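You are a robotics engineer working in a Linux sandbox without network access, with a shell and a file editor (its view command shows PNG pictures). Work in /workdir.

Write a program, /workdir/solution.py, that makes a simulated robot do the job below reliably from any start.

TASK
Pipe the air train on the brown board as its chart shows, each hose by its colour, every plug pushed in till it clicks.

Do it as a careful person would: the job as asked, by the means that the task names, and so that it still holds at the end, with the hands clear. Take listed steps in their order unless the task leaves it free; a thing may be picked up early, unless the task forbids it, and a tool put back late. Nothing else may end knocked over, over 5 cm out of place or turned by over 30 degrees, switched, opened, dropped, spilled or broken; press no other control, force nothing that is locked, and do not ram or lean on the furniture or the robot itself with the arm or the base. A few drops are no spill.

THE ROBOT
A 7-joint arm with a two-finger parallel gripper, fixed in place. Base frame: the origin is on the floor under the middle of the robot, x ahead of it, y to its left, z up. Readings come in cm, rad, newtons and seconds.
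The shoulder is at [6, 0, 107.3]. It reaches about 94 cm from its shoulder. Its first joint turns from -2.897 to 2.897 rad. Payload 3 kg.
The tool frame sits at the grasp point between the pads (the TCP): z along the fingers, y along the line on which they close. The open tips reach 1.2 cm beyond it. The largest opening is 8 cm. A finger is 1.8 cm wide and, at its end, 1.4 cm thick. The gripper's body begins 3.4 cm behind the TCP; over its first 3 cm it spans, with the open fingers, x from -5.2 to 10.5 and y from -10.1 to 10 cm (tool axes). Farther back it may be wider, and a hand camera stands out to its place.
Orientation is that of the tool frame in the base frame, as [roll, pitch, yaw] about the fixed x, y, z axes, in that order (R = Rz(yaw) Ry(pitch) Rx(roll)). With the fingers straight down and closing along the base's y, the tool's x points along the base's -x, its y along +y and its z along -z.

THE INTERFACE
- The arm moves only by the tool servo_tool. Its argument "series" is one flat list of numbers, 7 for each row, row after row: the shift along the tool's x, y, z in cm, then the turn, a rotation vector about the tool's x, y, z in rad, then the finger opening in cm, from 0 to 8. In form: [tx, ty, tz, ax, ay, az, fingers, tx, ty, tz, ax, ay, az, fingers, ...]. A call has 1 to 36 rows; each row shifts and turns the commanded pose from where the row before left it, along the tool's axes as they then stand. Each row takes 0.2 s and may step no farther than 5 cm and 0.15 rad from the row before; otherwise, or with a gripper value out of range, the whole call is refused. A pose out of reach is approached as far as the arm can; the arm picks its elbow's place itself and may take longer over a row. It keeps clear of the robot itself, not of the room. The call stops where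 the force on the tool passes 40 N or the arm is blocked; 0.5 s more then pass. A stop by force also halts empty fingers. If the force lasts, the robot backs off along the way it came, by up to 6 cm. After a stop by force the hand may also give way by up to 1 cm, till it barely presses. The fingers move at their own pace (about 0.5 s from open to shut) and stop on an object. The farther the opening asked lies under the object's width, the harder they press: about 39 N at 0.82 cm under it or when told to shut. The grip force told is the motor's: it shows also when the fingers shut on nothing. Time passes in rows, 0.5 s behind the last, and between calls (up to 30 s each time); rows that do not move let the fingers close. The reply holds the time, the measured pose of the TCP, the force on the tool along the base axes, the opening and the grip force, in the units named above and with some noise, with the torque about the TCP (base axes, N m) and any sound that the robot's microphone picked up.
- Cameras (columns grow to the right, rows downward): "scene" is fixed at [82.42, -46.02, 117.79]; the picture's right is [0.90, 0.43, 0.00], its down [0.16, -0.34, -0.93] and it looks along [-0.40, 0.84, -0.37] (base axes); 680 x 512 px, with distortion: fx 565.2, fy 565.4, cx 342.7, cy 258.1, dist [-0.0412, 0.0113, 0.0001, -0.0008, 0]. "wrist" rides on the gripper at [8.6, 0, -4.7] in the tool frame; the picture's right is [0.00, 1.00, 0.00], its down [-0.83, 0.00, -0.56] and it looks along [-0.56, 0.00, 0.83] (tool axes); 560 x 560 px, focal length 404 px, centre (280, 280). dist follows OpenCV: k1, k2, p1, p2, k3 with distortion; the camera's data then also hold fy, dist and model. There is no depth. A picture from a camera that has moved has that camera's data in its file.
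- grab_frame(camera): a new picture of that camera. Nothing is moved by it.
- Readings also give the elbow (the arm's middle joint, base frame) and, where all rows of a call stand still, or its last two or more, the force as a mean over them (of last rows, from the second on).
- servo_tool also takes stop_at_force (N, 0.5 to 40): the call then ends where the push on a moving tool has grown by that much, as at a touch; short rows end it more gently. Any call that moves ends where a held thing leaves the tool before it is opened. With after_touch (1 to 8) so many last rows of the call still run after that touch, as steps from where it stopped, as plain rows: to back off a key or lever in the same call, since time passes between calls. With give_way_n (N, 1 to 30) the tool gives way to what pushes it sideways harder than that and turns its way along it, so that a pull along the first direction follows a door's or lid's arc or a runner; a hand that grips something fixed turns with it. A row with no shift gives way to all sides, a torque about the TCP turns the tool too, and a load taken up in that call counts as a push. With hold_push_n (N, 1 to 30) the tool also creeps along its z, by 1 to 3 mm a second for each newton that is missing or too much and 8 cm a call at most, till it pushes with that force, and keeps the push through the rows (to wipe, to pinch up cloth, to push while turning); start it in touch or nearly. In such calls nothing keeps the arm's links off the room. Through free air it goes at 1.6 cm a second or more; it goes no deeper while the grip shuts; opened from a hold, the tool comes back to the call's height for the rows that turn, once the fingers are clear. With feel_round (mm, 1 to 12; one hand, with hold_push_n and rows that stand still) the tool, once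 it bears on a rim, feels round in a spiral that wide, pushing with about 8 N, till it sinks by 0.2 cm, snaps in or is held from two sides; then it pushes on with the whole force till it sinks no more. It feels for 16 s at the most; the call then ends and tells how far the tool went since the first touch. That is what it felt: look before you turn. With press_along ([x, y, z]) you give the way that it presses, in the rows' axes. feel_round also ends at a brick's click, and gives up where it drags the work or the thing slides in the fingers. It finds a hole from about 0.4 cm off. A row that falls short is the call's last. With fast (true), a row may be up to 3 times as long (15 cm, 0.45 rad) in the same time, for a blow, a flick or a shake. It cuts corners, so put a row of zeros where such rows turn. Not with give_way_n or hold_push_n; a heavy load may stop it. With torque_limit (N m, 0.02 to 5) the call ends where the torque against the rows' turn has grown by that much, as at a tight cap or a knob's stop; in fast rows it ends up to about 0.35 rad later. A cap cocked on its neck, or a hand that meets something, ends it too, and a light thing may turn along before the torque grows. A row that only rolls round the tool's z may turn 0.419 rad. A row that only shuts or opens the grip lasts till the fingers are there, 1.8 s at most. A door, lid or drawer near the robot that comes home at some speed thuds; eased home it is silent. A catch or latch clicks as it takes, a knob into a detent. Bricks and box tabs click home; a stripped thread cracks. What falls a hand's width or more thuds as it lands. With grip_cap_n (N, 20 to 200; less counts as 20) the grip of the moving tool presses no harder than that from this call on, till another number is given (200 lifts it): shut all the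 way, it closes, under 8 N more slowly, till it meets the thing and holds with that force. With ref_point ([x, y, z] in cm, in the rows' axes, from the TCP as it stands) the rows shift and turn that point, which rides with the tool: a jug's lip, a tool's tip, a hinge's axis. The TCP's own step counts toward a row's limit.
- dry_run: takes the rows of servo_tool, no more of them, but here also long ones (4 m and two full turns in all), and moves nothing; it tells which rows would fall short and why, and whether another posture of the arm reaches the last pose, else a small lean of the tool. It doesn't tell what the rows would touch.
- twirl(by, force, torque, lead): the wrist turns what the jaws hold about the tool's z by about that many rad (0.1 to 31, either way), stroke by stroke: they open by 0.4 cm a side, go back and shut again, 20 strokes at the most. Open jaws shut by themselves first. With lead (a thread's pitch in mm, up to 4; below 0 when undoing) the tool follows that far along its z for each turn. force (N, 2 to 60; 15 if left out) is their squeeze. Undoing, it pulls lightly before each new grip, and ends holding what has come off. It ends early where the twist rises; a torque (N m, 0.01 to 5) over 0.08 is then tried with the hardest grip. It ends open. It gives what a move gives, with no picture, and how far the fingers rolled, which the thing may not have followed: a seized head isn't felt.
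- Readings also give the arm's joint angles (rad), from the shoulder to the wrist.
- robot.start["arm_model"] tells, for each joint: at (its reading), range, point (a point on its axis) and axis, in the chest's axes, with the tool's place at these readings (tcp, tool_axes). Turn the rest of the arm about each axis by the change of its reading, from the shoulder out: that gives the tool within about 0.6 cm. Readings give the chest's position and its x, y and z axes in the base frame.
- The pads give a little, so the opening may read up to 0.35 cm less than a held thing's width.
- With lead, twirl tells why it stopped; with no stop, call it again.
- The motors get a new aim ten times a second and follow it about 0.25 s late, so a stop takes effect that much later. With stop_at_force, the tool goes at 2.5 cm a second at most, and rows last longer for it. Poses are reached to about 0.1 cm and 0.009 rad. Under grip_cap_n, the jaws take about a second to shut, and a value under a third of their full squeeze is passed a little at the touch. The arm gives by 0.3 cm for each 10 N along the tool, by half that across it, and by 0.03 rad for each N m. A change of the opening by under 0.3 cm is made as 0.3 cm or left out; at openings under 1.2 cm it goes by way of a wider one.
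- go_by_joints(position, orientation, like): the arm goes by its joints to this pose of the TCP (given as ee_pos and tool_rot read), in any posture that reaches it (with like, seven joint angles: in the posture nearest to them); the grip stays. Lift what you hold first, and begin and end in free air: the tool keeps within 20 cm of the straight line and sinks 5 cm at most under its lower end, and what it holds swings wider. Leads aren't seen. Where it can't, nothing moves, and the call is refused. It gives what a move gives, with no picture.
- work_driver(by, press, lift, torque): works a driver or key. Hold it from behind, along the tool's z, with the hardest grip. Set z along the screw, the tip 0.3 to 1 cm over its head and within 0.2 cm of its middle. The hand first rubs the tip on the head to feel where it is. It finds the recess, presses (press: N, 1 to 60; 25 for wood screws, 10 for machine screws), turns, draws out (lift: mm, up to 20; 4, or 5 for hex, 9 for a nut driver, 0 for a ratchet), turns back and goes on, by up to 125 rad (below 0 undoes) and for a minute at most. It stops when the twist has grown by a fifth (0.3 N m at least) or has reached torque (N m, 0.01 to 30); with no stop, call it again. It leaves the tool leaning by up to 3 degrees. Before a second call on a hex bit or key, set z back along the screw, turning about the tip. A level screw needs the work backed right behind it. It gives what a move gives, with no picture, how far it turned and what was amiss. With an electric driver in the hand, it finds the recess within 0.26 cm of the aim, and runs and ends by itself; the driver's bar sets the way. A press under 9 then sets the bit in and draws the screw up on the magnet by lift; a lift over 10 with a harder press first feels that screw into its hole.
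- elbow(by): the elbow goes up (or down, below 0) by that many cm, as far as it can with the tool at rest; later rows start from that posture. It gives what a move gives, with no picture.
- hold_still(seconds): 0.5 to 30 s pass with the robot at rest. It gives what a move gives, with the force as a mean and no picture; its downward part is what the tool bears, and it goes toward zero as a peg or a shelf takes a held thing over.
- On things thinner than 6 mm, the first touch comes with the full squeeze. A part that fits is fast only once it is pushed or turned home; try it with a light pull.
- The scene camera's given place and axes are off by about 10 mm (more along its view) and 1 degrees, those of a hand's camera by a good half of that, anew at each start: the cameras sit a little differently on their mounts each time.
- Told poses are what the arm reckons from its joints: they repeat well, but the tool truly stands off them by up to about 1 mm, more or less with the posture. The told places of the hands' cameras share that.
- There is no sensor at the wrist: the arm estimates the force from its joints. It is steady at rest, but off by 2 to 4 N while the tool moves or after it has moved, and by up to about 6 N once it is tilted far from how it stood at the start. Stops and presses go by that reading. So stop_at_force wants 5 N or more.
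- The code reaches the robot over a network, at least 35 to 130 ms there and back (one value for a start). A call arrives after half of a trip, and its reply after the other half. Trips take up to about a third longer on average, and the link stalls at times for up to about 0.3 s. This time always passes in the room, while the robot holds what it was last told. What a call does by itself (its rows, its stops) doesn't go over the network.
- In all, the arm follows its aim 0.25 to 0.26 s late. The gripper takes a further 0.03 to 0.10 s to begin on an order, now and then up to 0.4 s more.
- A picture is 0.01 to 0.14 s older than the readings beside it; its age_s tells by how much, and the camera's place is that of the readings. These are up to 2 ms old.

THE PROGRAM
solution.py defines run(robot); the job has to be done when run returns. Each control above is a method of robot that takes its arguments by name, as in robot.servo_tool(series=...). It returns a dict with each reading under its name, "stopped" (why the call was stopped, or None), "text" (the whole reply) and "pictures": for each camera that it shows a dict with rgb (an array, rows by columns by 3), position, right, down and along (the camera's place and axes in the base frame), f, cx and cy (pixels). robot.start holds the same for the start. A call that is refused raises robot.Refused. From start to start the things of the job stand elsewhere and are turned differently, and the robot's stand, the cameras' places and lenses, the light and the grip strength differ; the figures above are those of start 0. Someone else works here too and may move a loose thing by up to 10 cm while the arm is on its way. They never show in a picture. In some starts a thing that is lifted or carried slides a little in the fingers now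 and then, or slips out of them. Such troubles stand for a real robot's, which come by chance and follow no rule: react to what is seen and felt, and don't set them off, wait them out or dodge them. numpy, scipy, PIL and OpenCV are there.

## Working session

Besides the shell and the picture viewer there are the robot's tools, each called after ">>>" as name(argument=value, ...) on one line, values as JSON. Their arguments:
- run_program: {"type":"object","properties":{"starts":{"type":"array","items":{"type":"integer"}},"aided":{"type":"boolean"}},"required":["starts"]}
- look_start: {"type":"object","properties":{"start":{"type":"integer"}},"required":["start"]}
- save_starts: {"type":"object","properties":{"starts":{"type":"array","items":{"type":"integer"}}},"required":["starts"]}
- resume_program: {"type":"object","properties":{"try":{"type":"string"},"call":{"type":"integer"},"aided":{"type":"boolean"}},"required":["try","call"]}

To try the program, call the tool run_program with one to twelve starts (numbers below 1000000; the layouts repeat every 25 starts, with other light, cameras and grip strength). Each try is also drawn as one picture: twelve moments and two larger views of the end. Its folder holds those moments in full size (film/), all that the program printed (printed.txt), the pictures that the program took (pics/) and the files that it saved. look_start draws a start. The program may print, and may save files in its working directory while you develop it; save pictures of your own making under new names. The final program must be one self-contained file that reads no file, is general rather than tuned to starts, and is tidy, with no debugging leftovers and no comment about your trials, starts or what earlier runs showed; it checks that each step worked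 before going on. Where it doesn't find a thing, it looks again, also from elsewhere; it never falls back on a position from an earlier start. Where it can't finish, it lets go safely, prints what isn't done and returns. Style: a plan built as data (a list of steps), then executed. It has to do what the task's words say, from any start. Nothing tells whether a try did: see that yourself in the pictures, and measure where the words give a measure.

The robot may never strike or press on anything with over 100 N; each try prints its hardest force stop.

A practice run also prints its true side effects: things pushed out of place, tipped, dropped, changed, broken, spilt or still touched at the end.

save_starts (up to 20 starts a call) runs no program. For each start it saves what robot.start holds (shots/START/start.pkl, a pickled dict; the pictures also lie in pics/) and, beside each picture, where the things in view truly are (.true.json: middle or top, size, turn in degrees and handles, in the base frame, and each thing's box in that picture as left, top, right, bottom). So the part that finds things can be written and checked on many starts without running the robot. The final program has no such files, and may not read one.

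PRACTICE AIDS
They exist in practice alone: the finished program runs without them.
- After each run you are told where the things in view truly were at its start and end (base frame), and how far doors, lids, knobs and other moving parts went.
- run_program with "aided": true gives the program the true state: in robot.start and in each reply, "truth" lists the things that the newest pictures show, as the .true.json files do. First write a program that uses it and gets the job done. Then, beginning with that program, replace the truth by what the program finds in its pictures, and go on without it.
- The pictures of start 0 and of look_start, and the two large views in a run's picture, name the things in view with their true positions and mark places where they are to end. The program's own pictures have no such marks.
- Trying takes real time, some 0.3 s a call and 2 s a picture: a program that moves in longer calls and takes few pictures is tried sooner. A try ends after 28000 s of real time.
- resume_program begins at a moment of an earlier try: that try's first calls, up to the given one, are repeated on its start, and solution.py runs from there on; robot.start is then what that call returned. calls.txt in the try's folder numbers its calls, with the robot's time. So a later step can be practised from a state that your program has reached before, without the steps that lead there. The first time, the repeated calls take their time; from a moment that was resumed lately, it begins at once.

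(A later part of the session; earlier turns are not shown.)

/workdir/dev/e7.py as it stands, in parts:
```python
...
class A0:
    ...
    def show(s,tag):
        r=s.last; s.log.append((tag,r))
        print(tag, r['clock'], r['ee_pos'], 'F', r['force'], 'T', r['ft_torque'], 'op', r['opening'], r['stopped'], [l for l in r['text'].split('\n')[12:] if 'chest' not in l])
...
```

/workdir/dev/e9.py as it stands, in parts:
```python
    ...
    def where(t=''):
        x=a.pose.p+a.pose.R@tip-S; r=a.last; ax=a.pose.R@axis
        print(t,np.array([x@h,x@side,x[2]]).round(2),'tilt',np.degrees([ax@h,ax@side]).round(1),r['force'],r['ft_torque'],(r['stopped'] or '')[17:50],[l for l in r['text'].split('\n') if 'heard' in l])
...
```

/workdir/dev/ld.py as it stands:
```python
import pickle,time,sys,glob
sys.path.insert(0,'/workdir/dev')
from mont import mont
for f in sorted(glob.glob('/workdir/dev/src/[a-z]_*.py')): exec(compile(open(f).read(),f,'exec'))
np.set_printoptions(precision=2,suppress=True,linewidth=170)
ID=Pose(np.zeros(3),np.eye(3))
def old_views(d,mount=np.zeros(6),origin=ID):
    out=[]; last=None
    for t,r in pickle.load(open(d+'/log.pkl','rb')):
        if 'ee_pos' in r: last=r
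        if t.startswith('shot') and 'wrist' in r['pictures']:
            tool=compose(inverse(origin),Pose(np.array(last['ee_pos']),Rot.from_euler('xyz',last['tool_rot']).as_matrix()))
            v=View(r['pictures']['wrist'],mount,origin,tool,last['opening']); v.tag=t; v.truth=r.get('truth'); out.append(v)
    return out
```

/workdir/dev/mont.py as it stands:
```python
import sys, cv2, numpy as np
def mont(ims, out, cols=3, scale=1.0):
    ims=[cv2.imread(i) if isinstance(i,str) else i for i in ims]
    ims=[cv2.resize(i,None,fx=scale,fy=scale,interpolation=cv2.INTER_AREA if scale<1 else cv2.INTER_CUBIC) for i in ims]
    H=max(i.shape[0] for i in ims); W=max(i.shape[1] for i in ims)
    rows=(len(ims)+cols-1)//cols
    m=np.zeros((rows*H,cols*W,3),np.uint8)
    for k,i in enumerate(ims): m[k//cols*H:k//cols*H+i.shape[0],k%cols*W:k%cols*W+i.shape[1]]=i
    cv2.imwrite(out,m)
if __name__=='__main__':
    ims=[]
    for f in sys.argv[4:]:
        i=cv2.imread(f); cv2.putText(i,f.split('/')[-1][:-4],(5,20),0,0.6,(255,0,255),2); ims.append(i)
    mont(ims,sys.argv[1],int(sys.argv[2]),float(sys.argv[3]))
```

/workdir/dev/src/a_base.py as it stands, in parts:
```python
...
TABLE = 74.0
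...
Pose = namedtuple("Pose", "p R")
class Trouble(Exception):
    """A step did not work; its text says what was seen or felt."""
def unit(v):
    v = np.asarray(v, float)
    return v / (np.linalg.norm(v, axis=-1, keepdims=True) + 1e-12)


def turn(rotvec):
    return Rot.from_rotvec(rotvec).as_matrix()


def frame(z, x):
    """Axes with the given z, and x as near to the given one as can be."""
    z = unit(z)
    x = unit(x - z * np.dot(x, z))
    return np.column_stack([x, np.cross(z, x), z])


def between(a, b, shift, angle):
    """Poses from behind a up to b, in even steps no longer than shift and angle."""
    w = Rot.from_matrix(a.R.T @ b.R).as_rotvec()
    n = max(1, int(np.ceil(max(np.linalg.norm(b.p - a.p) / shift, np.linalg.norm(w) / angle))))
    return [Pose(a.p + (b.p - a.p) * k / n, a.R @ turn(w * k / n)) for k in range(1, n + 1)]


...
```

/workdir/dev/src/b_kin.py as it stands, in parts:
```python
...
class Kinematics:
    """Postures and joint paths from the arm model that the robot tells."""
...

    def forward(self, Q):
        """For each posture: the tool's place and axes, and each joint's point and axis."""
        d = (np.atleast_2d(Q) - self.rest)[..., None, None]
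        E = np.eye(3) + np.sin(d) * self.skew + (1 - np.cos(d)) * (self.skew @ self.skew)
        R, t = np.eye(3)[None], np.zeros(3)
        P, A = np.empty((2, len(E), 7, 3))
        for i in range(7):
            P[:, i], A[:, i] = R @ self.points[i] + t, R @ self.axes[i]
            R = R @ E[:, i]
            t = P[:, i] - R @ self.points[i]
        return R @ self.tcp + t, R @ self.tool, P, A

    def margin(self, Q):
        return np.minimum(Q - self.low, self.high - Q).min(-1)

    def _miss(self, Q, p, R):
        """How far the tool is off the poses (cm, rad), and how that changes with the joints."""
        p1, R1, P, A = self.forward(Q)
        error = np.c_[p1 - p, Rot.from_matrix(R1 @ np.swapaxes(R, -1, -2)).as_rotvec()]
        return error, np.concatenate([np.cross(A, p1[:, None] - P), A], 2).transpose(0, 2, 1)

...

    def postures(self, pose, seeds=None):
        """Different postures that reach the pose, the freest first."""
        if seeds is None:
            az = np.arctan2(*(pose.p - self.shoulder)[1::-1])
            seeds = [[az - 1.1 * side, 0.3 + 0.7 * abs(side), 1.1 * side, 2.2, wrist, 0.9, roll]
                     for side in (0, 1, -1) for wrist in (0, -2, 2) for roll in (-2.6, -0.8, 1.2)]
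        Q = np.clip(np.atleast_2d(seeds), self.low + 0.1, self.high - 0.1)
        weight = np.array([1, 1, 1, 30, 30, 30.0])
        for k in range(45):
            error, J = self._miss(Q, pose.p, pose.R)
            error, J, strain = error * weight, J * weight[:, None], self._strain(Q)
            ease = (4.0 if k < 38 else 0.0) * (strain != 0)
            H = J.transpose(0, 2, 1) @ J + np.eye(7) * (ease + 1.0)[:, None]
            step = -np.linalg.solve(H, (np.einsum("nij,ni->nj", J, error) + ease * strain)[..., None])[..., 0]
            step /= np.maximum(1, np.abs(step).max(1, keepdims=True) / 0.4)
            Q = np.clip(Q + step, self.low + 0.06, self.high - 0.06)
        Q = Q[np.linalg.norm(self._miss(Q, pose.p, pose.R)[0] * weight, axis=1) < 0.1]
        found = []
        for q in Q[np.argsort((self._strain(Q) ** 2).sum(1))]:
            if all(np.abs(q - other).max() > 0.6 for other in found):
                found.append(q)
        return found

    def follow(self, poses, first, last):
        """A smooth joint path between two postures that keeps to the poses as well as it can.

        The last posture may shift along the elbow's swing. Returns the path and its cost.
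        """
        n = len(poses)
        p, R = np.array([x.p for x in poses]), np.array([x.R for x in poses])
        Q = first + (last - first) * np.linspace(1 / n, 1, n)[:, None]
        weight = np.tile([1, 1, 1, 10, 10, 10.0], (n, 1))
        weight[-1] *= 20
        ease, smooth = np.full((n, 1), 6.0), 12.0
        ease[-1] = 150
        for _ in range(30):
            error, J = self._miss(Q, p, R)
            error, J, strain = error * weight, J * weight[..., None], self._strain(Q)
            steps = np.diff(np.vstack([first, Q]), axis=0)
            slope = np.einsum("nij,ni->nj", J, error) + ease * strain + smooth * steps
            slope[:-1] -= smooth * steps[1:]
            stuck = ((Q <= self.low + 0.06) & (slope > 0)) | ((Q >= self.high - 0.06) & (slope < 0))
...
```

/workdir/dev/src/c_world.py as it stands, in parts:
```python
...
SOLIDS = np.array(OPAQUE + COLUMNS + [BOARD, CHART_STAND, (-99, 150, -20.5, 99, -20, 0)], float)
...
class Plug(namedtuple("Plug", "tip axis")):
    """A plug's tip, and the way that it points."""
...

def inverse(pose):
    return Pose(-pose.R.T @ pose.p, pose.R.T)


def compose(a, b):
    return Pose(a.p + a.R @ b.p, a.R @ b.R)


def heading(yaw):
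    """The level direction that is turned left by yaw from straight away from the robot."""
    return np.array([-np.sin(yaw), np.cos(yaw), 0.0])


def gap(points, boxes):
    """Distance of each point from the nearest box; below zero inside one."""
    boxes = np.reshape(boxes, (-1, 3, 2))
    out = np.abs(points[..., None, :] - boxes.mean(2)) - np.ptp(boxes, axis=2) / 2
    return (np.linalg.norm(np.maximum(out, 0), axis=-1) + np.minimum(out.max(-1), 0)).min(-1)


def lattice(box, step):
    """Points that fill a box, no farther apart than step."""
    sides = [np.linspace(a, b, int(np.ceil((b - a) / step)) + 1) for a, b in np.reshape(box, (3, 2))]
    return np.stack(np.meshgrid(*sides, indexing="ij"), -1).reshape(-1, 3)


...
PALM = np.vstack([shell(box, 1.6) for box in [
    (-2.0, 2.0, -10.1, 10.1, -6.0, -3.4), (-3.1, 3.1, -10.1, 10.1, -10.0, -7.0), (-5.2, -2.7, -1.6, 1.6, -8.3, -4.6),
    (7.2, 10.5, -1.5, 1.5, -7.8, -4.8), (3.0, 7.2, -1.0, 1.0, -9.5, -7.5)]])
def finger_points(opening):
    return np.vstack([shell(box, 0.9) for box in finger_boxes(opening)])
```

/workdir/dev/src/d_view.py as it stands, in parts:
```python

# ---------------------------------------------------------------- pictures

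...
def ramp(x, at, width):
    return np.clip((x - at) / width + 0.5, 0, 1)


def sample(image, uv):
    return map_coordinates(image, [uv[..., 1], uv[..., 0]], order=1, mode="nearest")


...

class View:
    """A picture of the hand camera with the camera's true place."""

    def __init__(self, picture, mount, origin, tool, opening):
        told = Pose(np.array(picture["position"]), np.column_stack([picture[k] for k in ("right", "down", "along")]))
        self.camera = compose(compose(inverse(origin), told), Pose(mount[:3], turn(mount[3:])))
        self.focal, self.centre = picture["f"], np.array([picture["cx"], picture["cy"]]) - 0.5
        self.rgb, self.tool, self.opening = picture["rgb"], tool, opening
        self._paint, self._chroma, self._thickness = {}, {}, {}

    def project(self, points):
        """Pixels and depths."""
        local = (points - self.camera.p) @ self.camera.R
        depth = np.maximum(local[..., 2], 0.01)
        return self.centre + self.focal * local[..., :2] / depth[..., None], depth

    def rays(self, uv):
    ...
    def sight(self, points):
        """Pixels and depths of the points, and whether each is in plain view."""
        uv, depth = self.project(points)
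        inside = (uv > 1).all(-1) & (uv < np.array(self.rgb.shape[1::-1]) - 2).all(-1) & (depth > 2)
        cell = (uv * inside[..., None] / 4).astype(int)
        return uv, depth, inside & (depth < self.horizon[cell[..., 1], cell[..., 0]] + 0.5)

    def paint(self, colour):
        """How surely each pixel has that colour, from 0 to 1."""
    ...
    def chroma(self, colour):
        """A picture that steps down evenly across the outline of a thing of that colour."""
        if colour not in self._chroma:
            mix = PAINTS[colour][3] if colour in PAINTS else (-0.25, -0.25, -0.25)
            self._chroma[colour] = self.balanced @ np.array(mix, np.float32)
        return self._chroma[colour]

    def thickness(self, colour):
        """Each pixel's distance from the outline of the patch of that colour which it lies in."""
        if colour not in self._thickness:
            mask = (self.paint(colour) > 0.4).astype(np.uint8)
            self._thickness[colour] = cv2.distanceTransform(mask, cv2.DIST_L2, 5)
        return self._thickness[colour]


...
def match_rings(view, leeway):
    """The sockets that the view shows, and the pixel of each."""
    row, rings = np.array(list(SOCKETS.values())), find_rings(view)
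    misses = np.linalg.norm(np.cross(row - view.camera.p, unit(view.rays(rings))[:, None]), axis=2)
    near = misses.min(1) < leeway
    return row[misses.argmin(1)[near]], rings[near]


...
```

```bash
cd /workdir && cat > dev/src/e_plugs.py <<'EOF'


# ---------------------------------------------------------------- finding plugs and hoses

def stencil(backs, sides):
    return np.array([(back, side) for back in backs for side in sides], float)


# Spots on and round a plug's picture (back from the tip, sideways), and what they should show.
LOOKS = [("brass", True, 0.2, stencil([0.2, 0.6, 1.0], [0])),
         ("either", False, 0.15, np.r_[stencil([0.3, 0.8], [-0.6, 0.6]), stencil([-0.55], [-0.2, 0.2])]),
         ("own", True, 0.35, stencil([1.7, 2.3, 2.9, 3.5], [-0.52, 0, 0.52])),
         ("own", False, 0.15, np.r_[stencil([1.9, 2.6, 3.3], [-1.1, 1.1]), stencil([5.0], [-0.8, 0.8])]),
         ("own", True, 0.15, stencil([4.2, 4.8, 5.5, 6.2], [0]))]


def sphere(count):
    z = np.linspace(-1, 1, count + 2)[1:-1]
    angle = np.arange(count) * np.pi * (3 - np.sqrt(5))
    return np.c_[np.sqrt(1 - z * z) * np.cos(angle), np.sqrt(1 - z * z) * np.sin(angle), z]


def likeness(views, colour, tips, axes):
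    """How much each of these places looks like a plug of that colour, from 0 to 1."""
    tips, axes = np.atleast_2d(tips, axes)
    total = np.zeros(len(tips))
    for kind, present, weight, spots in LOOKS:
        agree, seen = np.full(len(tips), 0.05), np.full(len(tips), 0.1)
        for view in views:
            sideways = unit(np.cross(axes, tips - view.camera.p))
            uv, _, clear = view.sight(tips[:, None] - spots[:, :1] * axes[:, None] + spots[:, 1:] * sideways[:, None])
            wanted = {"brass": [BRASS], "own": [colour], "either": [BRASS, colour]}[kind]
            shown = np.max([sample(view.paint(c), uv) for c in wanted], axis=0)
            agree += (clear * (shown if present else 1 - shown)).mean(1)
            seen += clear.mean(1)
        total += weight * np.log(0.05 + 0.95 * agree / seen)
    return np.exp(total)


def carve(views, colour, box, least, step=0.35):
    """Points of the box at which all views that see them show the colour, and how thick it is there."""
    points = lattice(box, step)
    thick, seen = np.zeros((2, len(points)))
    for view in views:
        uv, depth, clear = view.sight(points)
        here = sample(view.thickness(colour), uv) * depth / view.focal
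        keep = ~clear | (here > least)
        points, thick, seen = points[keep], (thick + clear * np.minimum(here, 0.8))[keep], (seen + clear)[keep]
    keep = (seen >= min(2, len(views))) & (gap(points, OPAQUE) > 0)
    return points[keep], (thick / np.maximum(seen, 1))[keep]


def peaks(points, values, apart, most):
    """The points of highest value that lie no closer together than apart."""
    points, out = points[np.argsort(-values)], []
    while len(points) and len(out) < most:
        out.append(points[0])
        points = points[np.linalg.norm(points - points[0], axis=1) > apart]
    return np.reshape(out, (-1, 3))


def outline(plug, view):
    """Points on the plug's outline in this view, their outward directions, and which are brass."""
    sideways = unit(np.cross(plug.axis, plug.at(2.4) - view.camera.p))
    nearer = np.cross(plug.axis, sideways)
    rows = []
    for side in (-1, 1):
        rows += [(back, side * PIN_RADIUS, 0, side, True) for back in np.linspace(0.25, 1.0, 5)]
        rows += [(back, side * BODY_RADIUS, 0, side, False) for back in np.linspace(1.6, 3.5, 11)]
        rows += [(back, side * (0.505 - 0.125 * (back - BODY_END)), 0, side, False) for back in (4.1, 4.3, 4.5)]
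        rows += [(0, side * w, 0.2, 0, True) for w in (0.03, 0.08, 0.13)]
        rows += [(PIN_END, side * w, 0.72, 0, False) for w in (0.42, 0.5, 0.58)]
    back, lateral, rim, side, brass = np.array(rows).T
    facing = np.sign((view.camera.p - plug.at(back)) @ plug.axis)
    bulge = -facing * np.sqrt(np.maximum(rim ** 2 - lateral ** 2, 0))
    points = plug.at(back) + lateral[:, None] * sideways + bulge[:, None] * nearer
    return points, side[:, None] * sideways + (side == 0)[:, None] * plug.axis, brass > 0


def edges_near(plug, view, colour, reach):
    """Where the picture's edges lie next to the plug's outline: pixels, normals and their weights."""
    points, outward, brass = outline(plug, view)
    uv, depth, clear = view.sight(points)
    normals = unit(view.project(points + 0.1 * outward)[0] - uv)
    span = max(2.0, reach * view.focal / depth.mean())
    offsets = np.arange(-span - 1, span + 1.1, 0.5)
    lines = uv[:, None] + normals[:, None] * offsets[:, None]
    level = np.where(brass[:, None], sample(view.chroma(BRASS), lines), sample(view.chroma(colour), lines))
    inside = np.where(brass, sample(view.paint(BRASS), uv - normals * min(span, 4)),
                      sample(view.paint(colour), uv - normals * min(span, 4)))
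    fall = level[:, :-2] - level[:, 2:]
    k, line = 1 + fall[:, 1:-1].argmax(1), np.arange(len(uv))
    before, top, after = fall[line, k - 1], fall[line, k], fall[line, k + 1]
    shift = offsets[k + 1] + 0.25 * np.clip((before - after) / np.minimum(before - 2 * top + after, -1e-6), -1, 1)
    weight = clear * (top >= np.maximum(before, after)) * ramp(top, 0.035, 0.05) * (0.4 + 0.6 * inside)
    return uv + normals * shift[:, None], normals, weight


def fit_plug(views, colour, plug, prior=lambda plug: []):
    """The plug moved till its outline lies on the edges in the views, and the share of it that does."""
    for reach in (0.3, 0.2, 0.1, 0.05):
        edges = [edges_near(plug, view, colour, reach) for view in views]
        start, across = plug, frame(plug.axis, np.roll(plug.axis, 1) * [1, -1, 1] + 0.01)[:, :2]

        def shifted(x):
            axis = unit(start.axis + across @ x[3:])
            return Plug(start.at(2.4) + x[:3] + 2.4 * axis, axis)

        def misses(x):
            moved = shifted(x)
            return np.concatenate([weight * ((view.project(outline(moved, view)[0])[0] - uv) * normals).sum(1)
                                   for view, (uv, normals, weight) in zip(views, edges)] + [prior(moved), x * 1.5])

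        fit = least_squares(misses, np.zeros(5), loss="cauchy", f_scale=0.5 + 3 * reach, max_nfev=8)
        plug = shifted(fit.x)
    weights = np.concatenate([weight for _, _, weight in edges])
    return plug, np.mean((weights > 0.25) & (np.abs(fit.fun[:len(weights)]) < weights))


def best_near(views, colour, plug, spread):
    """The most plug-like place round the given one, by a random search that narrows."""
    random = np.random.default_rng(0)
    middle, axis = plug.at(2.4), plug.axis
    for scale in spread * 0.65 ** np.arange(5):
        axes = np.vstack([axis, unit(axis + random.normal(0, 0.4 * scale, (120, 3)))])
        middles = np.vstack([middle, middle + random.normal(0, scale, (120, 3))])
        top = np.argsort(-likeness(views, colour, middles + 2.4 * axes, axes))[:6]
        middle, axis = middles[top].mean(0), unit(axes[top].mean(0))
    return Plug(middle + 2.4 * axis, axis)


def find_plugs(views, colour, box):
    """The loose plugs of that colour whose bodies lie in the box, the clearest first."""
    points, thick = carve(views, colour, box, 0.3)
    for view in views:
        uv, depth, clear = view.sight(points)
        to_brass = cv2.distanceTransform((view.paint(BRASS) < 0.5).astype(np.uint8), cv2.DIST_L2, 3)
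        thick = thick - 0.2 * (clear & (sample(to_brass, uv) * depth / view.focal > 2.2))
    axes = np.repeat(sphere(150), 3, axis=0)
    guesses = []
    for middle in peaks(points, thick, 0.9, 40):
        tips = middle + np.tile([2.0, 2.6, 3.2], 150)[:, None] * axes
        score = likeness(views, colour, tips, axes)
        guesses.append((score.max(), Plug(tips[score.argmax()], axes[score.argmax()])))
    found = []
    for score, plug in sorted(guesses, key=lambda g: -g[0])[:10]:
        if score > 0.4 and all(np.linalg.norm(plug.at(2.6) - other.at(2.6)) > 1.1 for _, other in found):
            plug = fit_plug(views, colour, best_near(views, colour, plug, 0.4))[0]
            found.append((likeness(views, colour, *plug)[0], plug))
    plugs = []
    for score, plug in sorted(found, key=lambda f: -f[0]):
        if score > 0.68 and all(np.linalg.norm(plug.at(2.6) - other.at(2.6)) > 1.1 for other in plugs):
            plugs.append(plug)
    return plugs
EOF
cat > dev/ld2.py <<'EOF'
exec(open('/workdir/dev/ld.py').read())
def draw(v,plugs,size=None):
    im=np.ascontiguousarray(v.rgb[...,::-1]); k=1
    if size:
        c=np.clip(v.project(plugs[0].at(2.4))[0].astype(int)-size//2,0,560-size); k=400/size
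        im=cv2.resize(im[c[1]:c[1]+size,c[0]:c[0]+size],(400,400),interpolation=cv2.INTER_CUBIC)
    else: c=np.zeros(2)
    for p in plugs:
        for x in v.project(outline(p,v)[0])[0]: cv2.circle(im,tuple((((x-c+0.5)*k-0.5)*8).astype(int).tolist()),6,(255,255,0),-1,cv2.LINE_AA,3)
    return im
def truth_plugs(v,origin,colour):
    return [origin.R.T@(np.array(t['middle'])-origin.p) for t in v.truth if t['name']==colour+' hose plug']
EOF
cat > dev/v2.py <<'EOF'
exec(open('dev/ld2.py').read())
cals=pickle.load(open('tmp/cals2.pkl','rb'))
for d,(m,o) in cals.items():
    o=Pose(*o); vs=old_views(d,m,o); T=vs[7:]
    for colour,views,box in [('black',[T[0],T[1]],(-40,-12,-20,5,0.7,2.3)),('red',T[:3],(-15,25,-20,-5,0.7,2.3)),('yellow',T[1:4],(5,48,-20,-5,0.7,2.3)),('blue',T[2:],(38,72,-20,15,0.7,2.3)),('green',T[2:],(38,72,-20,15,0.7,2.3))]:
        t=time.time(); P=find_plugs(views,colour,box); tr=max([truth_plugs(v,o,colour) for v in views],key=len); s=''
        for p in P:
            e=min([p.at(2.4)-x for x in tr],key=np.linalg.norm)
            s+=' | %s e%s %.2f'%(p.at(2.4).round(1),e.round(1),likeness(views,colour,*p)[0])
        print(d[-7:],colour,len(P),s,'%.1fs'%(time.time()-t))
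EOF
python3 - <<'EOF'
import pickle
log=pickle.load(open('/workdir/runs/008_start0/log.pkl','rb'))
print([r['truth'] for t,r in log if t=='shot table'][1][:2])
EOF
python3 dev/v2.py
```

```text
[{'name': 'blue air hose', 'centre': [80.5, 24.2, 74.5], 'corners': [[73.2, 17.8, 74.9], [88.1, 26.3, 74.3], [86.7, 29.0, 74.3], [71.6, 23.2, 74.7]], 'top_z': 74.9}, {'name': 'blue hose plug', 'centre': [71.1, 16.7, 74.8], 'size': [1.5, 1.5, 4.8], 'yaw': 25.0, 'tilt': 88, 'foot_top_z': [73.9, 75.6]}]Traceback (most recent call last):
  File "/workdir/dev/v2.py", line 6, in <module>
    t=time.time(); P=find_plugs(views,colour,box); tr=max([truth_plugs(v,o,colour) for v in views],key=len); s=''
                                                           ~~~~~~~~~~~^^^^^^^^^^^^
  File "<string>", line 12, in truth_plugs
KeyError: 'middle'
```

```bash
cd /workdir && sed -i "s/t\['middle'\]/t['centre']/" dev/ld2.py && python3 dev/v2.py | sed 's/  */ /g'
```

```text
_start0 black 0 0.1s
_start0 red 3 | [ 13.8 -13.1 0.7] e[ 0.1 -0. 0. ] 0.98 | [ 13.4 -17.9 0.7] e[ 0. -0. 0.] 0.97 | [ 13.8 -17.8 1.8] e[0.5 0.1 1.1] 0.92 0.6s
_start0 yellow 2 | [ 21.4 -15.4 0.8] e[ 0.2 -0.1 0.1] 0.98 | [ 20.8 -10.5 0.8] e[ 0.2 -0. 0.1] 0.97 0.5s
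_start0 blue 2 | [44.3 4.3 0.8] e[0.1 0. 0.2] 0.91 | [49.3 1.6 0.9] e[0.1 0. 0.1] 0.86 0.6s
_start0 green 2 | [53.8 -6.2 1.1] e[-0. -0. 0.2] 0.98 | [57.7 -5. 1. ] e[-0. -0.1 0.2] 0.97 0.5s
_start1 black 0 0.1s
_start1 red 2 | [ 0.2 -8.7 0.7] e[-0.1 -0. 0. ] 0.98 | [ -1.2 -13.3 0.8] e[-0.1 -0. 0.1] 0.98 0.5s
_start1 yellow 2 | [ 13.7 -14.1 0.9] e[-0. -0.1 0.2] 0.98 | [12.5 -9.4 0.9] e[ 0. -0.1 0.2] 0.98 0.6s
_start1 blue 2 | [ 48.2 -14. 0.8] e[-0.1 0. 0.1] 0.98 | [ 52.9 -15.8 0.8] e[-0. 0. 0.1] 0.98 0.3s
_start1 green 2 | [58.7 -9.7 0.9] e[-0.1 -0. 0.1] 0.98 | [ 52. -11.1 0.8] e[-0. -0. 0.1] 0.98 0.4s
_start2 black 0 0.1s
_start2 red 2 | [ 6. -16.1 0.9] e[0.1 0.1 0.3] 0.98 | [ 6.9 -11.3 0.8] e[0.1 0.1 0.2] 0.93 0.5s
_start2 yellow 2 | [ 13.6 -12.2 0.4] e[ 0.1 0.2 -0.2] 0.95 | [ 14.7 -17. 0.8] e[0.1 0. 0.2] 0.90 0.5s
_start2 blue 1 | [49.5 -3.4 0.8] e[0.2 0.2 0.2] 0.98 0.2s
_start2 green 2 | [ 46.5 -14.3 0.8] e[0.1 0.1 0.2] 0.98 | [ 51.2 -13.1 0.8] e[0.2 0.1 0.2] 0.98 0.4s
_start3 black 0 0.1s
_start3 red 2 | [ 7.3 -15.8 0.8] e[-0.1 -0.1 0.1] 0.96 | [ 7.2 -11. 0.8] e[-0. -0. 0.1] 0.95 0.7s
_start3 yellow 2 | [ 21.8 -11.4 1. ] e[ 0.1 -0. 0.3] 0.98 | [ 20.9 -16.2 1. ] e[ 0.1 -0. 0.3] 0.95 0.6s
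_start3 blue 2 | [50.3 -2.2 0.9] e[ 0. -0. 0.2] 0.98 | [45.4 -2.8 0.9] e[-0.1 -0. 0.2] 0.98 0.5s
_start3 green 2 | [ 52.2 -11.9 0.8] e[0. 0. 0.1] 0.98 | [ 57. -12.4 1. ] e[-0. -0.1 0.3] 0.98 0.2s
_start4 black 0 0.1s
_start4 red 2 | [ 6.9 -12. 0.7] e[-0.1 0.2 -0. ] 0.98 | [ 4.1 -15.9 0.6] e[-0.1 0.2 -0. ] 0.98 0.4s
_start4 yellow 2 | [ 16.7 -14.1 0.7] e[0.1 0.2 0. ] 0.98 | [16.2 -9.2 0.7] e[0.1 0.2 0.1] 0.97 0.6s
_start4 blue 2 | [ 45. -10.9 0.7] e[ 0.1 0.2 -0. ] 0.97 | [ 49.1 -13.8 0.8] e[0.1 0.2 0. ] 0.97 0.5s
_start4 green 2 | [ 63.3 -13.9 0.9] e[0.1 0.2 0.1] 0.94 | [ 65.3 -13.3 0.9] e[ 0.1 0.2 -0. ] 0.93 0.5s
_start6 black 0 0.1s
_start6 red 2 | [ 10.9 -13.1 0.8] e[-0.1 -0.1 0.1] 0.92 | [ 9.7 -17.8 0.8] e[-0.1 -0.1 0.1] 0.91 0.5s
_start6 yellow 2 | [ 29.1 -13.8 0.7] e[ 0. -0. 0.] 0.98 | [28.4 -8.9 0.7] e[ 0.1 -0.1 -0. ] 0.98 0.6s
_start6 blue 2 | [48.9 -6. 0.8] e[-0. -0. 0.1] 0.98 | [44.5 -7.8 0.9] e[-0. 0. 0.1] 0.88 0.4s
_start6 green 2 | [56.1 -9.3 0.8] e[-0. -0.1 0.1] 0.98 | [60.3 -7. 0.8] e[-0.1 -0.1 0.2] 0.97 0.5s
start10 black 0 0.1s
start10 red 2 | [ 8.4 -14.4 0.8] e[-0.1 0.1 0.1] 0.97 | [ 9. -9.6 0.7] e[-0.1 0.1 0. ] 0.96 0.6s
start10 yellow 2 | [ 27.1 -14.4 0.8] e[-0. 0.1 0.1] 0.98 | [25.2 -9.9 0.8] e[0. 0. 0.1] 0.98 0.6s
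start10 blue 2 | [48. -5.1 0.7] e[-0. 0.1 0. ] 0.98 | [43.3 -3.9 0.8] e[ 0. 0.2 -0.1] 0.93 0.5s
start10 green 2 | [ 51.7 -14.2 0.7] e[-0. 0.2 -0. ] 0.98 | [ 56.6 -14.3 0.7] e[-0. 0.2 -0. ] 0.98 0.5s
start12 black 0 0.1s
start12 red 2 | [ 8.9 -10.5 0.6] e[ 0. -0.1 0.1] 0.96 | [ 7.8 -15.2 0.7] e[-0. -0.1 0.1] 0.95 0.5s
start12 yellow 2 | [ 24.8 -13.1 0.7] e[ 0.1 -0.1 0.1] 0.98 | [25.4 -8.2 0.8] e[ 0.1 -0.1 0.2] 0.98 0.5s
start12 blue 2 | [50.4 -2. 1.5] e[-0. -0.1 0.1] 0.98 | [44.6 -4.6 0.8] e[0.1 0.1 0.1] 0.98 0.4s
start12 green 2 | [ 57.4 -11.7 0.7] e[ 0. -0.1 0.2] 0.98 | [61.7 -8.9 0.7] e[ 0.1 -0.1 0.2] 0.98 0.5s
start13 black 0 0.1s
start13 red 2 | [ 11.8 -13. 0.8] e[ 0. -0.1 0.3] 0.96 | [12.4 -8.2 0.8] e[ 0. -0.1 0.2] 0.96 0.5s
start13 yellow 2 | [ 19.6 -13.1 1. ] e[ 0.2 -0.1 0.5] 0.98 | [ 18.9 -17.9 1. ] e[ 0.2 -0. 0.5] 0.98 0.4s
start13 blue 2 | [44.5 1.1 0.7] e[0.2 0.1 0.2] 0.98 | [51. -1.1 0.8] e[ 0.1 -0. 0.2] 0.98 0.3s
start13 green 2 | [58.2 -9.8 0.8] e[ 0. -0.2 0.3] 0.98 | [ 53.6 -11.3 0.9] e[ 0. -0.1 0.4] 0.97 0.4s
```

```bash
cd /workdir && cat > dev/v3.py <<'EOF'
exec(open('dev/ld2.py').read())
m,o=pickle.load(open('tmp/cals2.pkl','rb'))['runs/008_start0']; o=Pose(*o)
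vs=old_views('runs/011_start0',m,o); ims=[]
def held(v,colour,guess):
    inv=inverse(v.tool)
    def prior(p):
        q=p.moved(inv); return [q.at(2.6)[1]/0.15*0.5,q.axis[1]/0.01*0.5]
    p,share=fit_plug([v],colour,guess.moved(v.tool),prior); q=p.moved(inv)
    th=np.arctan2(q.axis[2],q.axis[0]); print(q.tip,'th %.1f'%np.degrees(th),'ay %.3f'%q.axis[1],'share %.2f'%share,'like %.2f'%likeness([v],colour,*p)[0],p.tip,p.axis); return p
for v in vs[:3]:
    for dx,dz,th in ((0,0,45),(0.2,0.1,40),(-0.2,0.1,50)):
        th=np.radians(th); p=held(v,'red',Plug(np.array([1.62+dx,0,2.82+dz]),np.array([np.cos(th),0,np.sin(th)])))
    ims.append(draw(v,[p],240))
t=time.time(); P=find_plugs(vs[5:8],'red',(-8,16,-10,2,2,10)); print(P,[p.at(2.4) for p in P],truth_plugs(vs[-1],o,'red'),time.time()-t,[likeness(vs[5:8],'red',*p) for p in P])
for v in vs[5:8]: ims.append(draw(v,P,120))
mont(ims,'tmp/m.png',3,1)
for v in vs: S,px=match_rings(v,0.8); print(S[:,0],(v.project(S)[0]-px).round(1).tolist())
EOF
python3 dev/v3.py
```

```text
[ 1.75 -0.02  2.84] th 44.3 ay -0.026 share 0.62 like 0.92 [ 15.93 -18.06   0.78] [ 1.   -0.01  0.01]
[ 1.75 -0.02  2.85] th 44.2 ay -0.027 share 0.62 like 0.92 [ 15.93 -18.06   0.76] [ 1.   -0.01  0.01]
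[ 1.75 -0.02  2.85] th 44.3 ay -0.027 share 0.62 like 0.92 [ 15.93 -18.06   0.76] [ 1.   -0.01  0.01]
[ 1.52 -0.16  2.88] th 48.3 ay -0.013 share 0.50 like 0.92 [ 3.92  0.07 11.6 ] [ 0.04  0.04 -1.  ]
[ 1.49 -0.17  2.93] th 48.3 ay -0.016 share 0.40 like 0.92 [ 3.96  0.11 11.58] [ 0.04  0.03 -1.  ]
[ 1.52 -0.16  2.89] th 48.3 ay -0.014 share 0.50 like 0.92 [ 3.92  0.08 11.59] [ 0.04  0.03 -1.  ]
[ 1.59 -0.15  2.91] th 48.4 ay -0.015 share 0.58 like 0.92 [ 3.97 -0.03  9.88] [ 0.06  0.04 -1.  ]
[ 1.61 -0.15  2.9 ] th 48.3 ay -0.016 share 0.52 like 0.92 [ 3.97 -0.04  9.87] [ 0.06  0.04 -1.  ]
[ 1.59 -0.15  2.92] th 48.4 ay -0.015 share 0.60 like 0.92 [ 3.98 -0.02  9.87] [ 0.06  0.04 -1.  ]
[Plug(tip=array([ 7.87, -2.52,  2.42]), axis=array([-0.14,  0.15, -0.98])), Plug(tip=array([ 3.48, -1.19,  7.33]), axis=array([-0.1 , -0.37, -0.92]))] [array([ 8.22, -2.89,  4.77]), array([ 3.72, -0.3 ,  9.55])] [array([ 8.12, -2.94,  4.78]), array([ 3.73,  0.03, 10.58])] 0.5003528594970703 [array([0.86]), array([0.7])]
[] []
[] []
[] []
[] []
[] []
[] []
[] []
[] []
```

View /workdir/tmp/m.png

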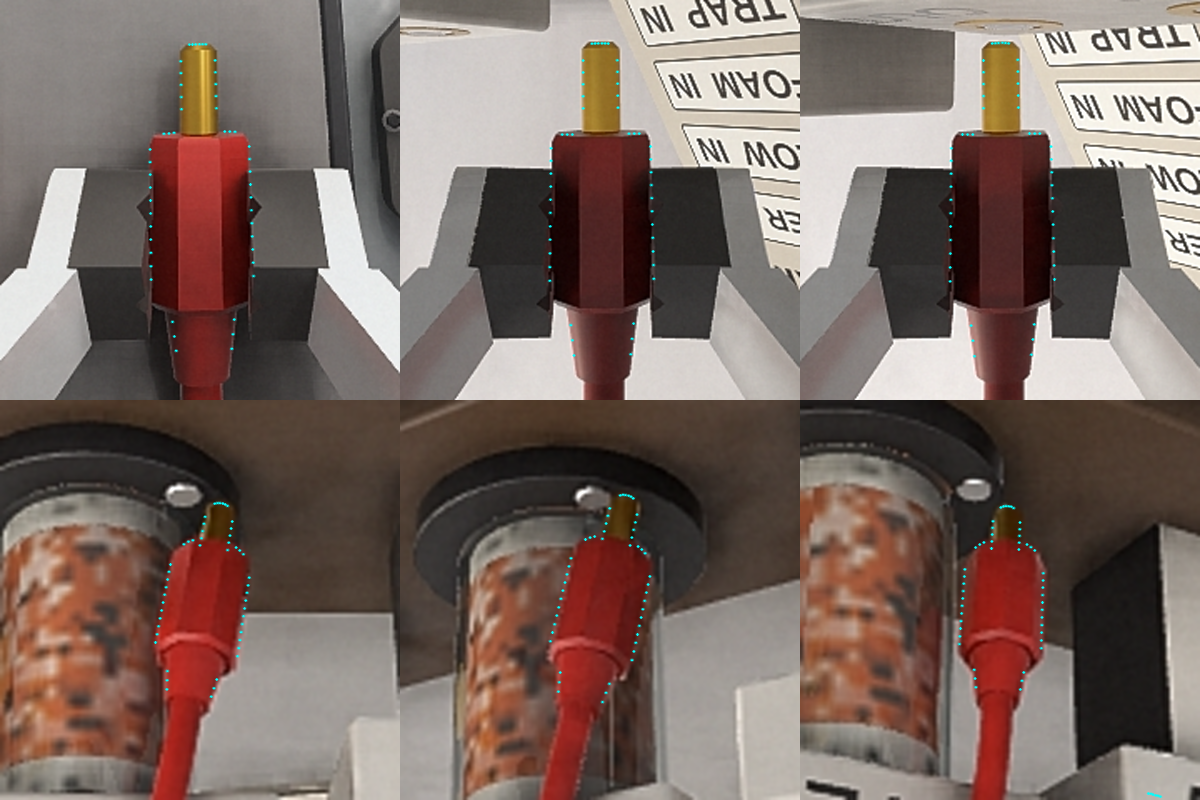

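```bash
cd /workdir && python3 - <<'EOF'
s=open('dev/src/d_view.py').read()
s=s.replace('''class View:
    """A picture of the hand camera with the camera's true place."""

    def __init__(self, picture, mount, origin, tool, opening):
        told = Pose(np.array(picture["position"]), np.column_stack([picture[k] for k in ("right", "down", "along")]))
        self.camera = compose(compose(inverse(origin), told), Pose(mount[:3], turn(mount[3:])))
        self.focal, self.centre = picture["f"], np.array([picture["cx"], picture["cy"]]) - 0.5
        self.rgb, self.tool, self.opening = picture["rgb"], tool, opening
''','''def told_pose(picture):
    axes = np.column_stack([picture[k] for k in ("right", "down", "along")])
    return Pose(np.array(picture["position"], float), Rot.from_matrix(axes).as_matrix())


class View:
    """A picture of the hand camera, with the camera's true pose and the tool's."""

    def __init__(self, picture, camera, tool, opening):
        self.rgb, self.camera, self.tool, self.opening = picture["rgb"], camera, tool, opening
        self.focal, self.centre = picture["f"], np.array([picture["cx"], picture["cy"]]) - 0.5
''')
open('dev/src/d_view.py','w').write(s)
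s=open('dev/ld.py').read()
s=s[:s.index('def old_views')]+'''def old_views(d,mount=np.zeros(6),origin=ID):
    out=[]; last=None
    st=pickle.load(open('/workdir/shots/%d/start.pkl'%(int(d.split('start')[1])%25),'rb'))
    nominal=compose(inverse(Pose(np.array(st['ee_pos']),Rot.from_euler('xyz',st['tool_rot']).as_matrix())),told_pose(st['pictures']['wrist']))
    for t,r in pickle.load(open(d+'/log.pkl','rb')):
        if 'ee_pos' in r: last=r
        if t.startswith('shot') and 'wrist' in r['pictures']:
            told=compose(inverse(origin),told_pose(r['pictures']['wrist']))
            v=View(r['pictures']['wrist'],compose(told,Pose(mount[:3],turn(mount[3:]))),compose(told,inverse(nominal)),last['opening']); v.tag=t; v.truth=r.get('truth'); out.append(v)
            v.read=compose(inverse(origin),Pose(np.array(last['ee_pos']),Rot.from_euler('xyz',last['tool_rot']).as_matrix())); v.age=r['pictures']['wrist'].get('age_s')
    return out
'''
open('dev/ld.py','w').write(s)
EOF
cat > dev/v4.py <<'EOF'
exec(open('dev/ld2.py').read())
for k in range(0,15,3):
    st=pickle.load(open('shots/%d/start.pkl'%k,'rb')); n=compose(inverse(Pose(np.array(st['ee_pos']),Rot.from_euler('xyz',st['tool_rot']).as_matrix())),told_pose(st['pictures']['wrist'])); print(n.p,n.R[:,2].round(4)*100,st['pictures']['wrist']['f'])
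m,o=pickle.load(open('tmp/cals2.pkl','rb'))['runs/008_start0']; o=Pose(*o)
vs=old_views('runs/011_start0',m,o)
for v in vs: d=compose(inverse(v.tool),v.read); print(d.p,np.degrees(Rot.from_matrix(d.R).as_rotvec()),v.age)
v=vs[0]; print(v.tool.p, v.tool.R[:,2])
for v in vs[:3]:
    inv=inverse(v.tool)
    def prior(p):
        q=p.moved(inv); return [q.at(2.6)[1]/0.15*0.5,q.axis[1]/0.01*0.5]
    p,share=fit_plug([v],'red',Plug(np.array([1.62,0,2.82]),unit([1,0,1])).moved(v.tool),prior); q=p.moved(inv)
    print(q.tip,'th %.1f'%np.degrees(np.arctan2(q.axis[2],q.axis[0])),'ay %.3f'%q.axis[1],share)
    if v is vs[0]: ref=Plug(p.tip+(0.75-p.tip[2])*(p.tip-v.camera.p)/(p.tip-v.camera.p)[2],unit(p.axis*[1,1,0])).moved(inv); print('ref',ref)
    r=ref.moved(v.tool); uv,n,w=edges_near(r,v,'red',0.1); pts=outline(r,v)[0]; e=((uv-v.project(pts)[0])*n).sum(1)*v.project(pts)[1]/v.focal
    print((np.mean(e.reshape(2,-1),0)*100).round(0),'\n',np.min(w.reshape(2,-1),0).round(1))
EOF
python3 dev/v4.py
```

```text
[ 8.56 -0.08 -4.77] [-56.16   0.02  82.74] 403.9
[ 8.56 -0.05 -4.8 ] [-56.17   0.06  82.73] 403.9
[ 8.62  0.04 -4.76] [-56.21  -0.25  82.7 ] 403.9
[ 8.52  0.01 -4.79] [-56.19   0.04  82.72] 403.9
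[ 8.59 -0.05 -4.8 ] [-56.18  -0.02  82.73] 403.9
[-0.12 -0.13 -0.02] [-0.    0.04  0.05] 0.042
[ 0.03  0.02 -0.01] [ 0.01 -0.03 -0.01] 0.017
[-0.02  0.01 -0.06] [-0.03  0.02  0.02] 0.033
[ 0.05 -0.02 -0.  ] [-0.01  0.01  0.02] 0.023
[ 0.04  0.01 -0.03] [-0.06  0.   -0.05] 0.028
[-0.01 -0.   -0.01] [-0. -0. -0.] 0.022
[ 0.01 -0.03  0.01] [-0.06 -0.06  0.03] 0.033
[-0.02 -0.01  0.02] [ 0.05 -0.04 -0.04] 0.036
[ 12.77 -18.1    1.61] [ 0.71 -0.03 -0.71]
[ 1.62 -0.14  2.83] th 45.2 ay -0.013 0.6
ref Plug(tip=array([ 1.62, -0.14,  2.83]), axis=array([ 0.71, -0.01,  0.71]))
[ 1.  1.  1.  1.  1. -1. -1. -3. -2. -4. -4. -2. -0. -0. -1. -5.  3. -1.  3.  0. -0. -1. -5. -3. -2.] 
 [1.  1.  1.  1.  1.  1.  0.  0.  0.  0.  0.  0.  0.  0.  0.  0.  0.4 0.6 0.8 1.  1.  1.  1.  1.  1. ]
[ 1.58 -0.14  2.85] th 48.3 ay -0.016 0.46
[ 3.  2.  3.  2.  2. -2. -2. -2. -1.  1. -3.  2.  3.  3.  4.  2.  5.  4.  4.  1.  1.  1. -9. -8. -6.] 
 [1.  1.  1.  1.  1.  1.  0.  0.  0.  0.  0.  0.  0.  0.  0.  0.  0.5 0.5 0.5 1.  1.  1.  0.9 0.9 1. ]
[ 1.56 -0.14  2.86] th 48.4 ay -0.016 0.54
[ 2.  2.  2.  2.  2. -2. -2. -2. -1.  1. -3.  2.  3.  6.  8.  6.  5.  4.  4.  1.  1.  1. -9. -7. -6.] 
 [1.  1.  1.  1.  1.  1.  0.  0.  0.  0.  0.  0.  0.  0.  0.  0.  0.5 0.4 0.5 1.  1.  1.  0.8 0.9 1. ]
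```

```bash
cd /workdir && df -h . | tail -1 && cat > dev/src/f_arm.py <<'EOF'


# ---------------------------------------------------------------- moving

SAME = Pose(np.zeros(3), np.eye(3))


def placed(points, p, R):
    """Points given in the tool's axes, for one pose or for many."""
    return np.asarray(p)[..., None, :] + points @ np.swapaxes(R, -1, -2)


class Arm:
    """The robot, with all poses in one working frame: first its base's, then the board's."""

    def __init__(self, robot):
        self.robot, self.reading = robot, robot.start
        self.origin, self.mount = SAME, SAME
        self.kinematics = Kinematics(robot.start, SAME)
        self.camera_offsets = []
        self.opening = 8.0
        self.solids = np.array([(-150, 150, -150, 150, 0, TABLE + 12)], float)
        self.hoses = {}

    def work_in(self, origin):
        self.origin, self.kinematics, self.solids = origin, Kinematics(self.robot.start, origin), SOLIDS

    @property
    def pose(self):
        told = Pose(np.array(self.reading["ee_pos"]), Rot.from_euler("xyz", self.reading["tool_rot"]).as_matrix())
        return compose(inverse(self.origin), told)

    @property
    def joints(self):
        return np.array(self.reading["joint angles"])

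    @property
    def width(self):
        return self.reading["opening"]

    def heard(self, sound):
        return any(line.startswith("heard") and sound in line for line in self.reading["text"].splitlines())

    def servo(self, rows, **options):
        """Runs rows of shifts and turns; true if nothing stopped them."""
        for first in range(0, len(rows), 36):
            series = [float(x) for row in rows[first:first + 36] for x in (*row, self.opening)]
            self.reading = self.robot.servo_tool(series=series, **options)
            if self.reading["stopped"]:
                return False
        return True

    def line(self, poses, step=2.0, **options):
        """Moves the tool straight from pose to pose; true if nothing stopped it."""
        rows, at = [], self.pose
        for goal in poses:
            for pose in between(at, goal, step, 0.1):
                shift = compose(inverse(at), pose)
                rows.append([*shift.p, *Rot.from_matrix(shift.R).as_rotvec()])
                at = pose
        return self.servo(rows, **options)

    def grip(self, opening):
        if opening != self.opening:
            self.opening = opening
            self.servo([np.zeros(6)])

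    def view(self):
        self.reading = self.robot.hold_still(seconds=0.6)
        picture = self.robot.grab_frame(camera="wrist")["pictures"]["wrist"]
        told = compose(inverse(self.origin), told_pose(picture))
        self.camera_offsets.append(compose(inverse(told), self.pose))
        offset = Pose(np.median([x.p for x in self.camera_offsets], 0),
                      Rot.from_matrix([x.R for x in self.camera_offsets]).mean().as_matrix())
        return View(picture, compose(told, self.mount), compose(told, offset), self.width)

    def link_room(self, Q):
        """For each posture, how far the wrist, forearm and elbow keep from the workplace."""
        p, R, P, _ = self.kinematics.forward(Q)
        balls = np.stack([p - 13.5 * R[..., 2], P[:, 6], P[:, 5], (P[:, 5] + P[:, 3]) / 2, P[:, 3]], 1)
        return (gap(balls, self.solids) - [5.5, 6.5, 7.0, 7.0, 8.5]).min(1)

    def path_room(self, Q, load):
        """For each posture, how far the whole arm and its load keep from the workplace and the hoses."""
        p, R, _, _ = self.kinematics.forward(Q)
        wrist = lattice((-5, 5, -5, 5, -25, -12), 6.0)
        hand = placed(np.vstack([PALM[::3], finger_points(self.width)[::3], wrist, load]), p, R)
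        return np.minimum(gap(hand, np.vstack([self.solids, *self.hoses.values()])).min(1), self.link_room(Q))

    def postures(self, pose):
        """The postures for a pose that keep clear of the joints' stops and of the workplace."""
        if not self.kinematics.may_reach(pose):
            return []
        return [q for q in self.kinematics.postures(pose) if self.kinematics.margin(q) > 0.12 and self.link_room(q) > 0.5]

    def paths(self, first, keys, lasts, steady=True):
        """Joint paths through the key poses with their costs, the cheapest first."""
        poses = [pose for a, b in zip(keys, keys[1:]) for pose in between(a, b, 4.0, 0.2)]
        found = []
        for last in lasts:
            count = max(1, int(np.abs(last - first).max() / 0.25 / len(poses)))
            fine = [x for a, b in zip([keys[0]] + poses, poses) for x in between(a, b, 4.0 / count, 0.2 / count)]
            found.append(self.kinematics.follow(fine, first, last, steady))
        return sorted(found, key=lambda path: path[1])

    def detours(self, goal):
        """Ways to the goal: straight, then ever farther round by the front and over the top."""
        start = self.pose
        yield []
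        if self.solids is SOLIDS:
            for front, height in [(-13, 14), (-17, 22), (99, 24), (-22, 34), (99, 44)]:
                yield [Pose(np.array([x.p[0], min(x.p[1], front), max(x.p[2], height)]), x.R) for x in (start, goal)]

    def travel(self, goal, ways=None, postures=None, load=np.zeros((0, 3))):
        """Goes to the goal by the joints, on the first way that is clear."""
        lasts = postures or self.postures(goal)
        for way in ways or self.detours(goal):
            for Q, cost in self.paths(self.joints, [self.pose, *way, goal], lasts[:6], steady=bool(ways)):
                Q = np.vstack([self.joints, Q])
                room = self.path_room(Q, load)
                along = np.r_[0, np.cumsum(np.linalg.norm(np.diff(self.kinematics.forward(Q)[0], axis=0), axis=1))]
                needed = np.minimum(2.0, np.minimum(room[0] + 0.1 * along, room[-1] + 0.1 * (along[-1] - along)) - 0.3)
                if cost < 400 and (room >= needed).all() and self._follow(Q, goal):
                    return
        raise Trouble("the arm finds no clear way to its next pose")

    def _follow(self, Q, goal):
        """Runs a joint path in a few straight pieces; false if the robot refused the first."""
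        p, R, _, _ = self.kinematics.forward(Q)
        corners = np.array([[0, -10, -4], [0, 10, -4], [10, 0, -5], [0, 0, 2.0]])
        planned, i = placed(corners, p, R), 0
        while i < len(Q) - 1:
            j = i + 1
            while j + 1 < len(Q) and np.abs(Q[j + 1] - Q[i]).max() < 1.5:
                straight = placed(corners, *self.kinematics.forward(np.linspace(Q[i], Q[j + 1], j + 2 - i))[:2])
                if np.linalg.norm(straight - planned[i:j + 2], axis=2).max() > 1.5:
                    break
                j += 1
            pose = compose(self.origin, goal if j == len(Q) - 1 else Pose(p[j], R[j]))
            try:
                self.reading = self.robot.go_by_joints(
                    position=pose.p.tolist(), orientation=Rot.from_matrix(pose.R).as_euler("xyz").tolist(),
                    like=Q[j].tolist())
            except self.robot.Refused as refusal:
                if i == 0:
                    return False
                raise Trouble(f"a move was refused ({refusal})")
            if self.reading["stopped"]:
                raise Trouble(f"a move ended early ({self.reading['stopped']})")
            i = j
        return True
EOF
python3 - <<'EOF'
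s=open('/workdir/dev/src/b_kin.py').read()
a=s.index('    def __init__'); b=s.index('    def forward')
s=s[:a]+'''    def __init__(self, start, origin):
        model = start["arm_model"]
        chest = compose(inverse(origin), Pose(np.array(start["chest position"]), np.array(start["chest axes"]).T))
        self.rest = np.array(model["at"])
        self.low, self.high = np.array(model["range"]).T
        self.points = np.array(model["point"]) @ chest.R.T + chest.p
        self.axes = unit(model["axis"]) @ chest.R.T
        self.tcp = chest.R @ np.array(model["tcp"]) + chest.p
        self.tool = Rot.from_matrix(chest.R @ np.array(model["tool_axes"]).T).as_matrix()
        self.skew = np.array([np.cross(np.eye(3), a) for a in self.axes])
        self.shoulder, self.chest = self.points[0], chest

'''+s[b:]
s=s.replace('''    def _miss(self''','''    def may_reach(self, pose, spare=0.0):
        """A quick test of whether the wrist's middle can come within the stretched arm's length."""
        flange = pose.p - 20.7 * pose.R[:, 2] - self.shoulder
        along = flange @ pose.R[:, 2]
        return np.hypot(along, np.sqrt(flange @ flange - along ** 2) - 8.8) < 71.0 - spare

    def _miss(self''')
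s=s.replace('''    def postures(self, pose, seeds=None):
        """Different postures that reach the pose, the freest first."""
        if seeds is None:
            az = np.arctan2(*(pose.p - self.shoulder)[1::-1])
            seeds = [[az - 1.1 * side, 0.3 + 0.7 * abs(side), 1.1 * side, 2.2, wrist, 0.9, roll]
                     for side in (0, 1, -1) for wrist in (0, -2, 2) for roll in (-2.6, -0.8, 1.2)]
        Q = np.clip(np.atleast_2d(seeds), self.low + 0.1, self.high - 0.1)
''','''    def postures(self, pose):
        """Different postures that reach the pose, the freest first."""
        bearing = np.arctan2(*((pose.p - self.shoulder) @ self.chest.R)[1::-1])
        seeds = [[bearing - 1.1 * side, 0.3 + 0.7 * abs(side), 1.1 * side, 2.2, wrist, 0.9, roll]
                 for side in (0, 1, -1) for wrist in (0, -2, 2) for roll in (-2.6, -0.8, 1.2)]
        Q = np.clip(seeds, self.low + 0.1, self.high - 0.1)
''')
s=s.replace('def follow(self, poses, first, last):','def follow(self, poses, first, last, steady):')
s=s.replace('''        The last posture may shift along the elbow's swing. Returns the path and its cost.''','''        Unless steady, the tool may turn freely on the way. The last posture may shift along the
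        elbow's swing. Returns the path and its cost.''')
s=s.replace('''        weight = np.tile([1, 1, 1, 10, 10, 10.0], (n, 1))
        weight[-1] *= 20
''','''        weight = np.tile(np.repeat([1.0, 10.0] if steady else [0.7, 1.0], 3), (n, 1))
        weight[-1] = np.repeat([20, 200], 3)
''')
open('/workdir/dev/src/b_kin.py','w').write(s)
s=open('/workdir/dev/src/c_world.py').read()
a=s.index('def inverse'); b=s.index('def heading')
blk=s[a:b]; s=s[:a]+s[b:]
open('/workdir/dev/src/c_world.py','w').write(s)
s=open('/workdir/dev/src/a_base.py').read()
s=s.replace('def between',blk+'def between')
open('/workdir/dev/src/a_base.py','w').write(s)
s=open('/workdir/dev/src/e_plugs.py').read()
s=s.replace("other.at(2.6)) > 1.1 for other in plugs","other.at(2.6)) > 1.35 for other in plugs")
open('/workdir/dev/src/e_plugs.py','w').write(s)
EOF
```

```text
/dev/vda        252G  1.7G   80G   3% /
```

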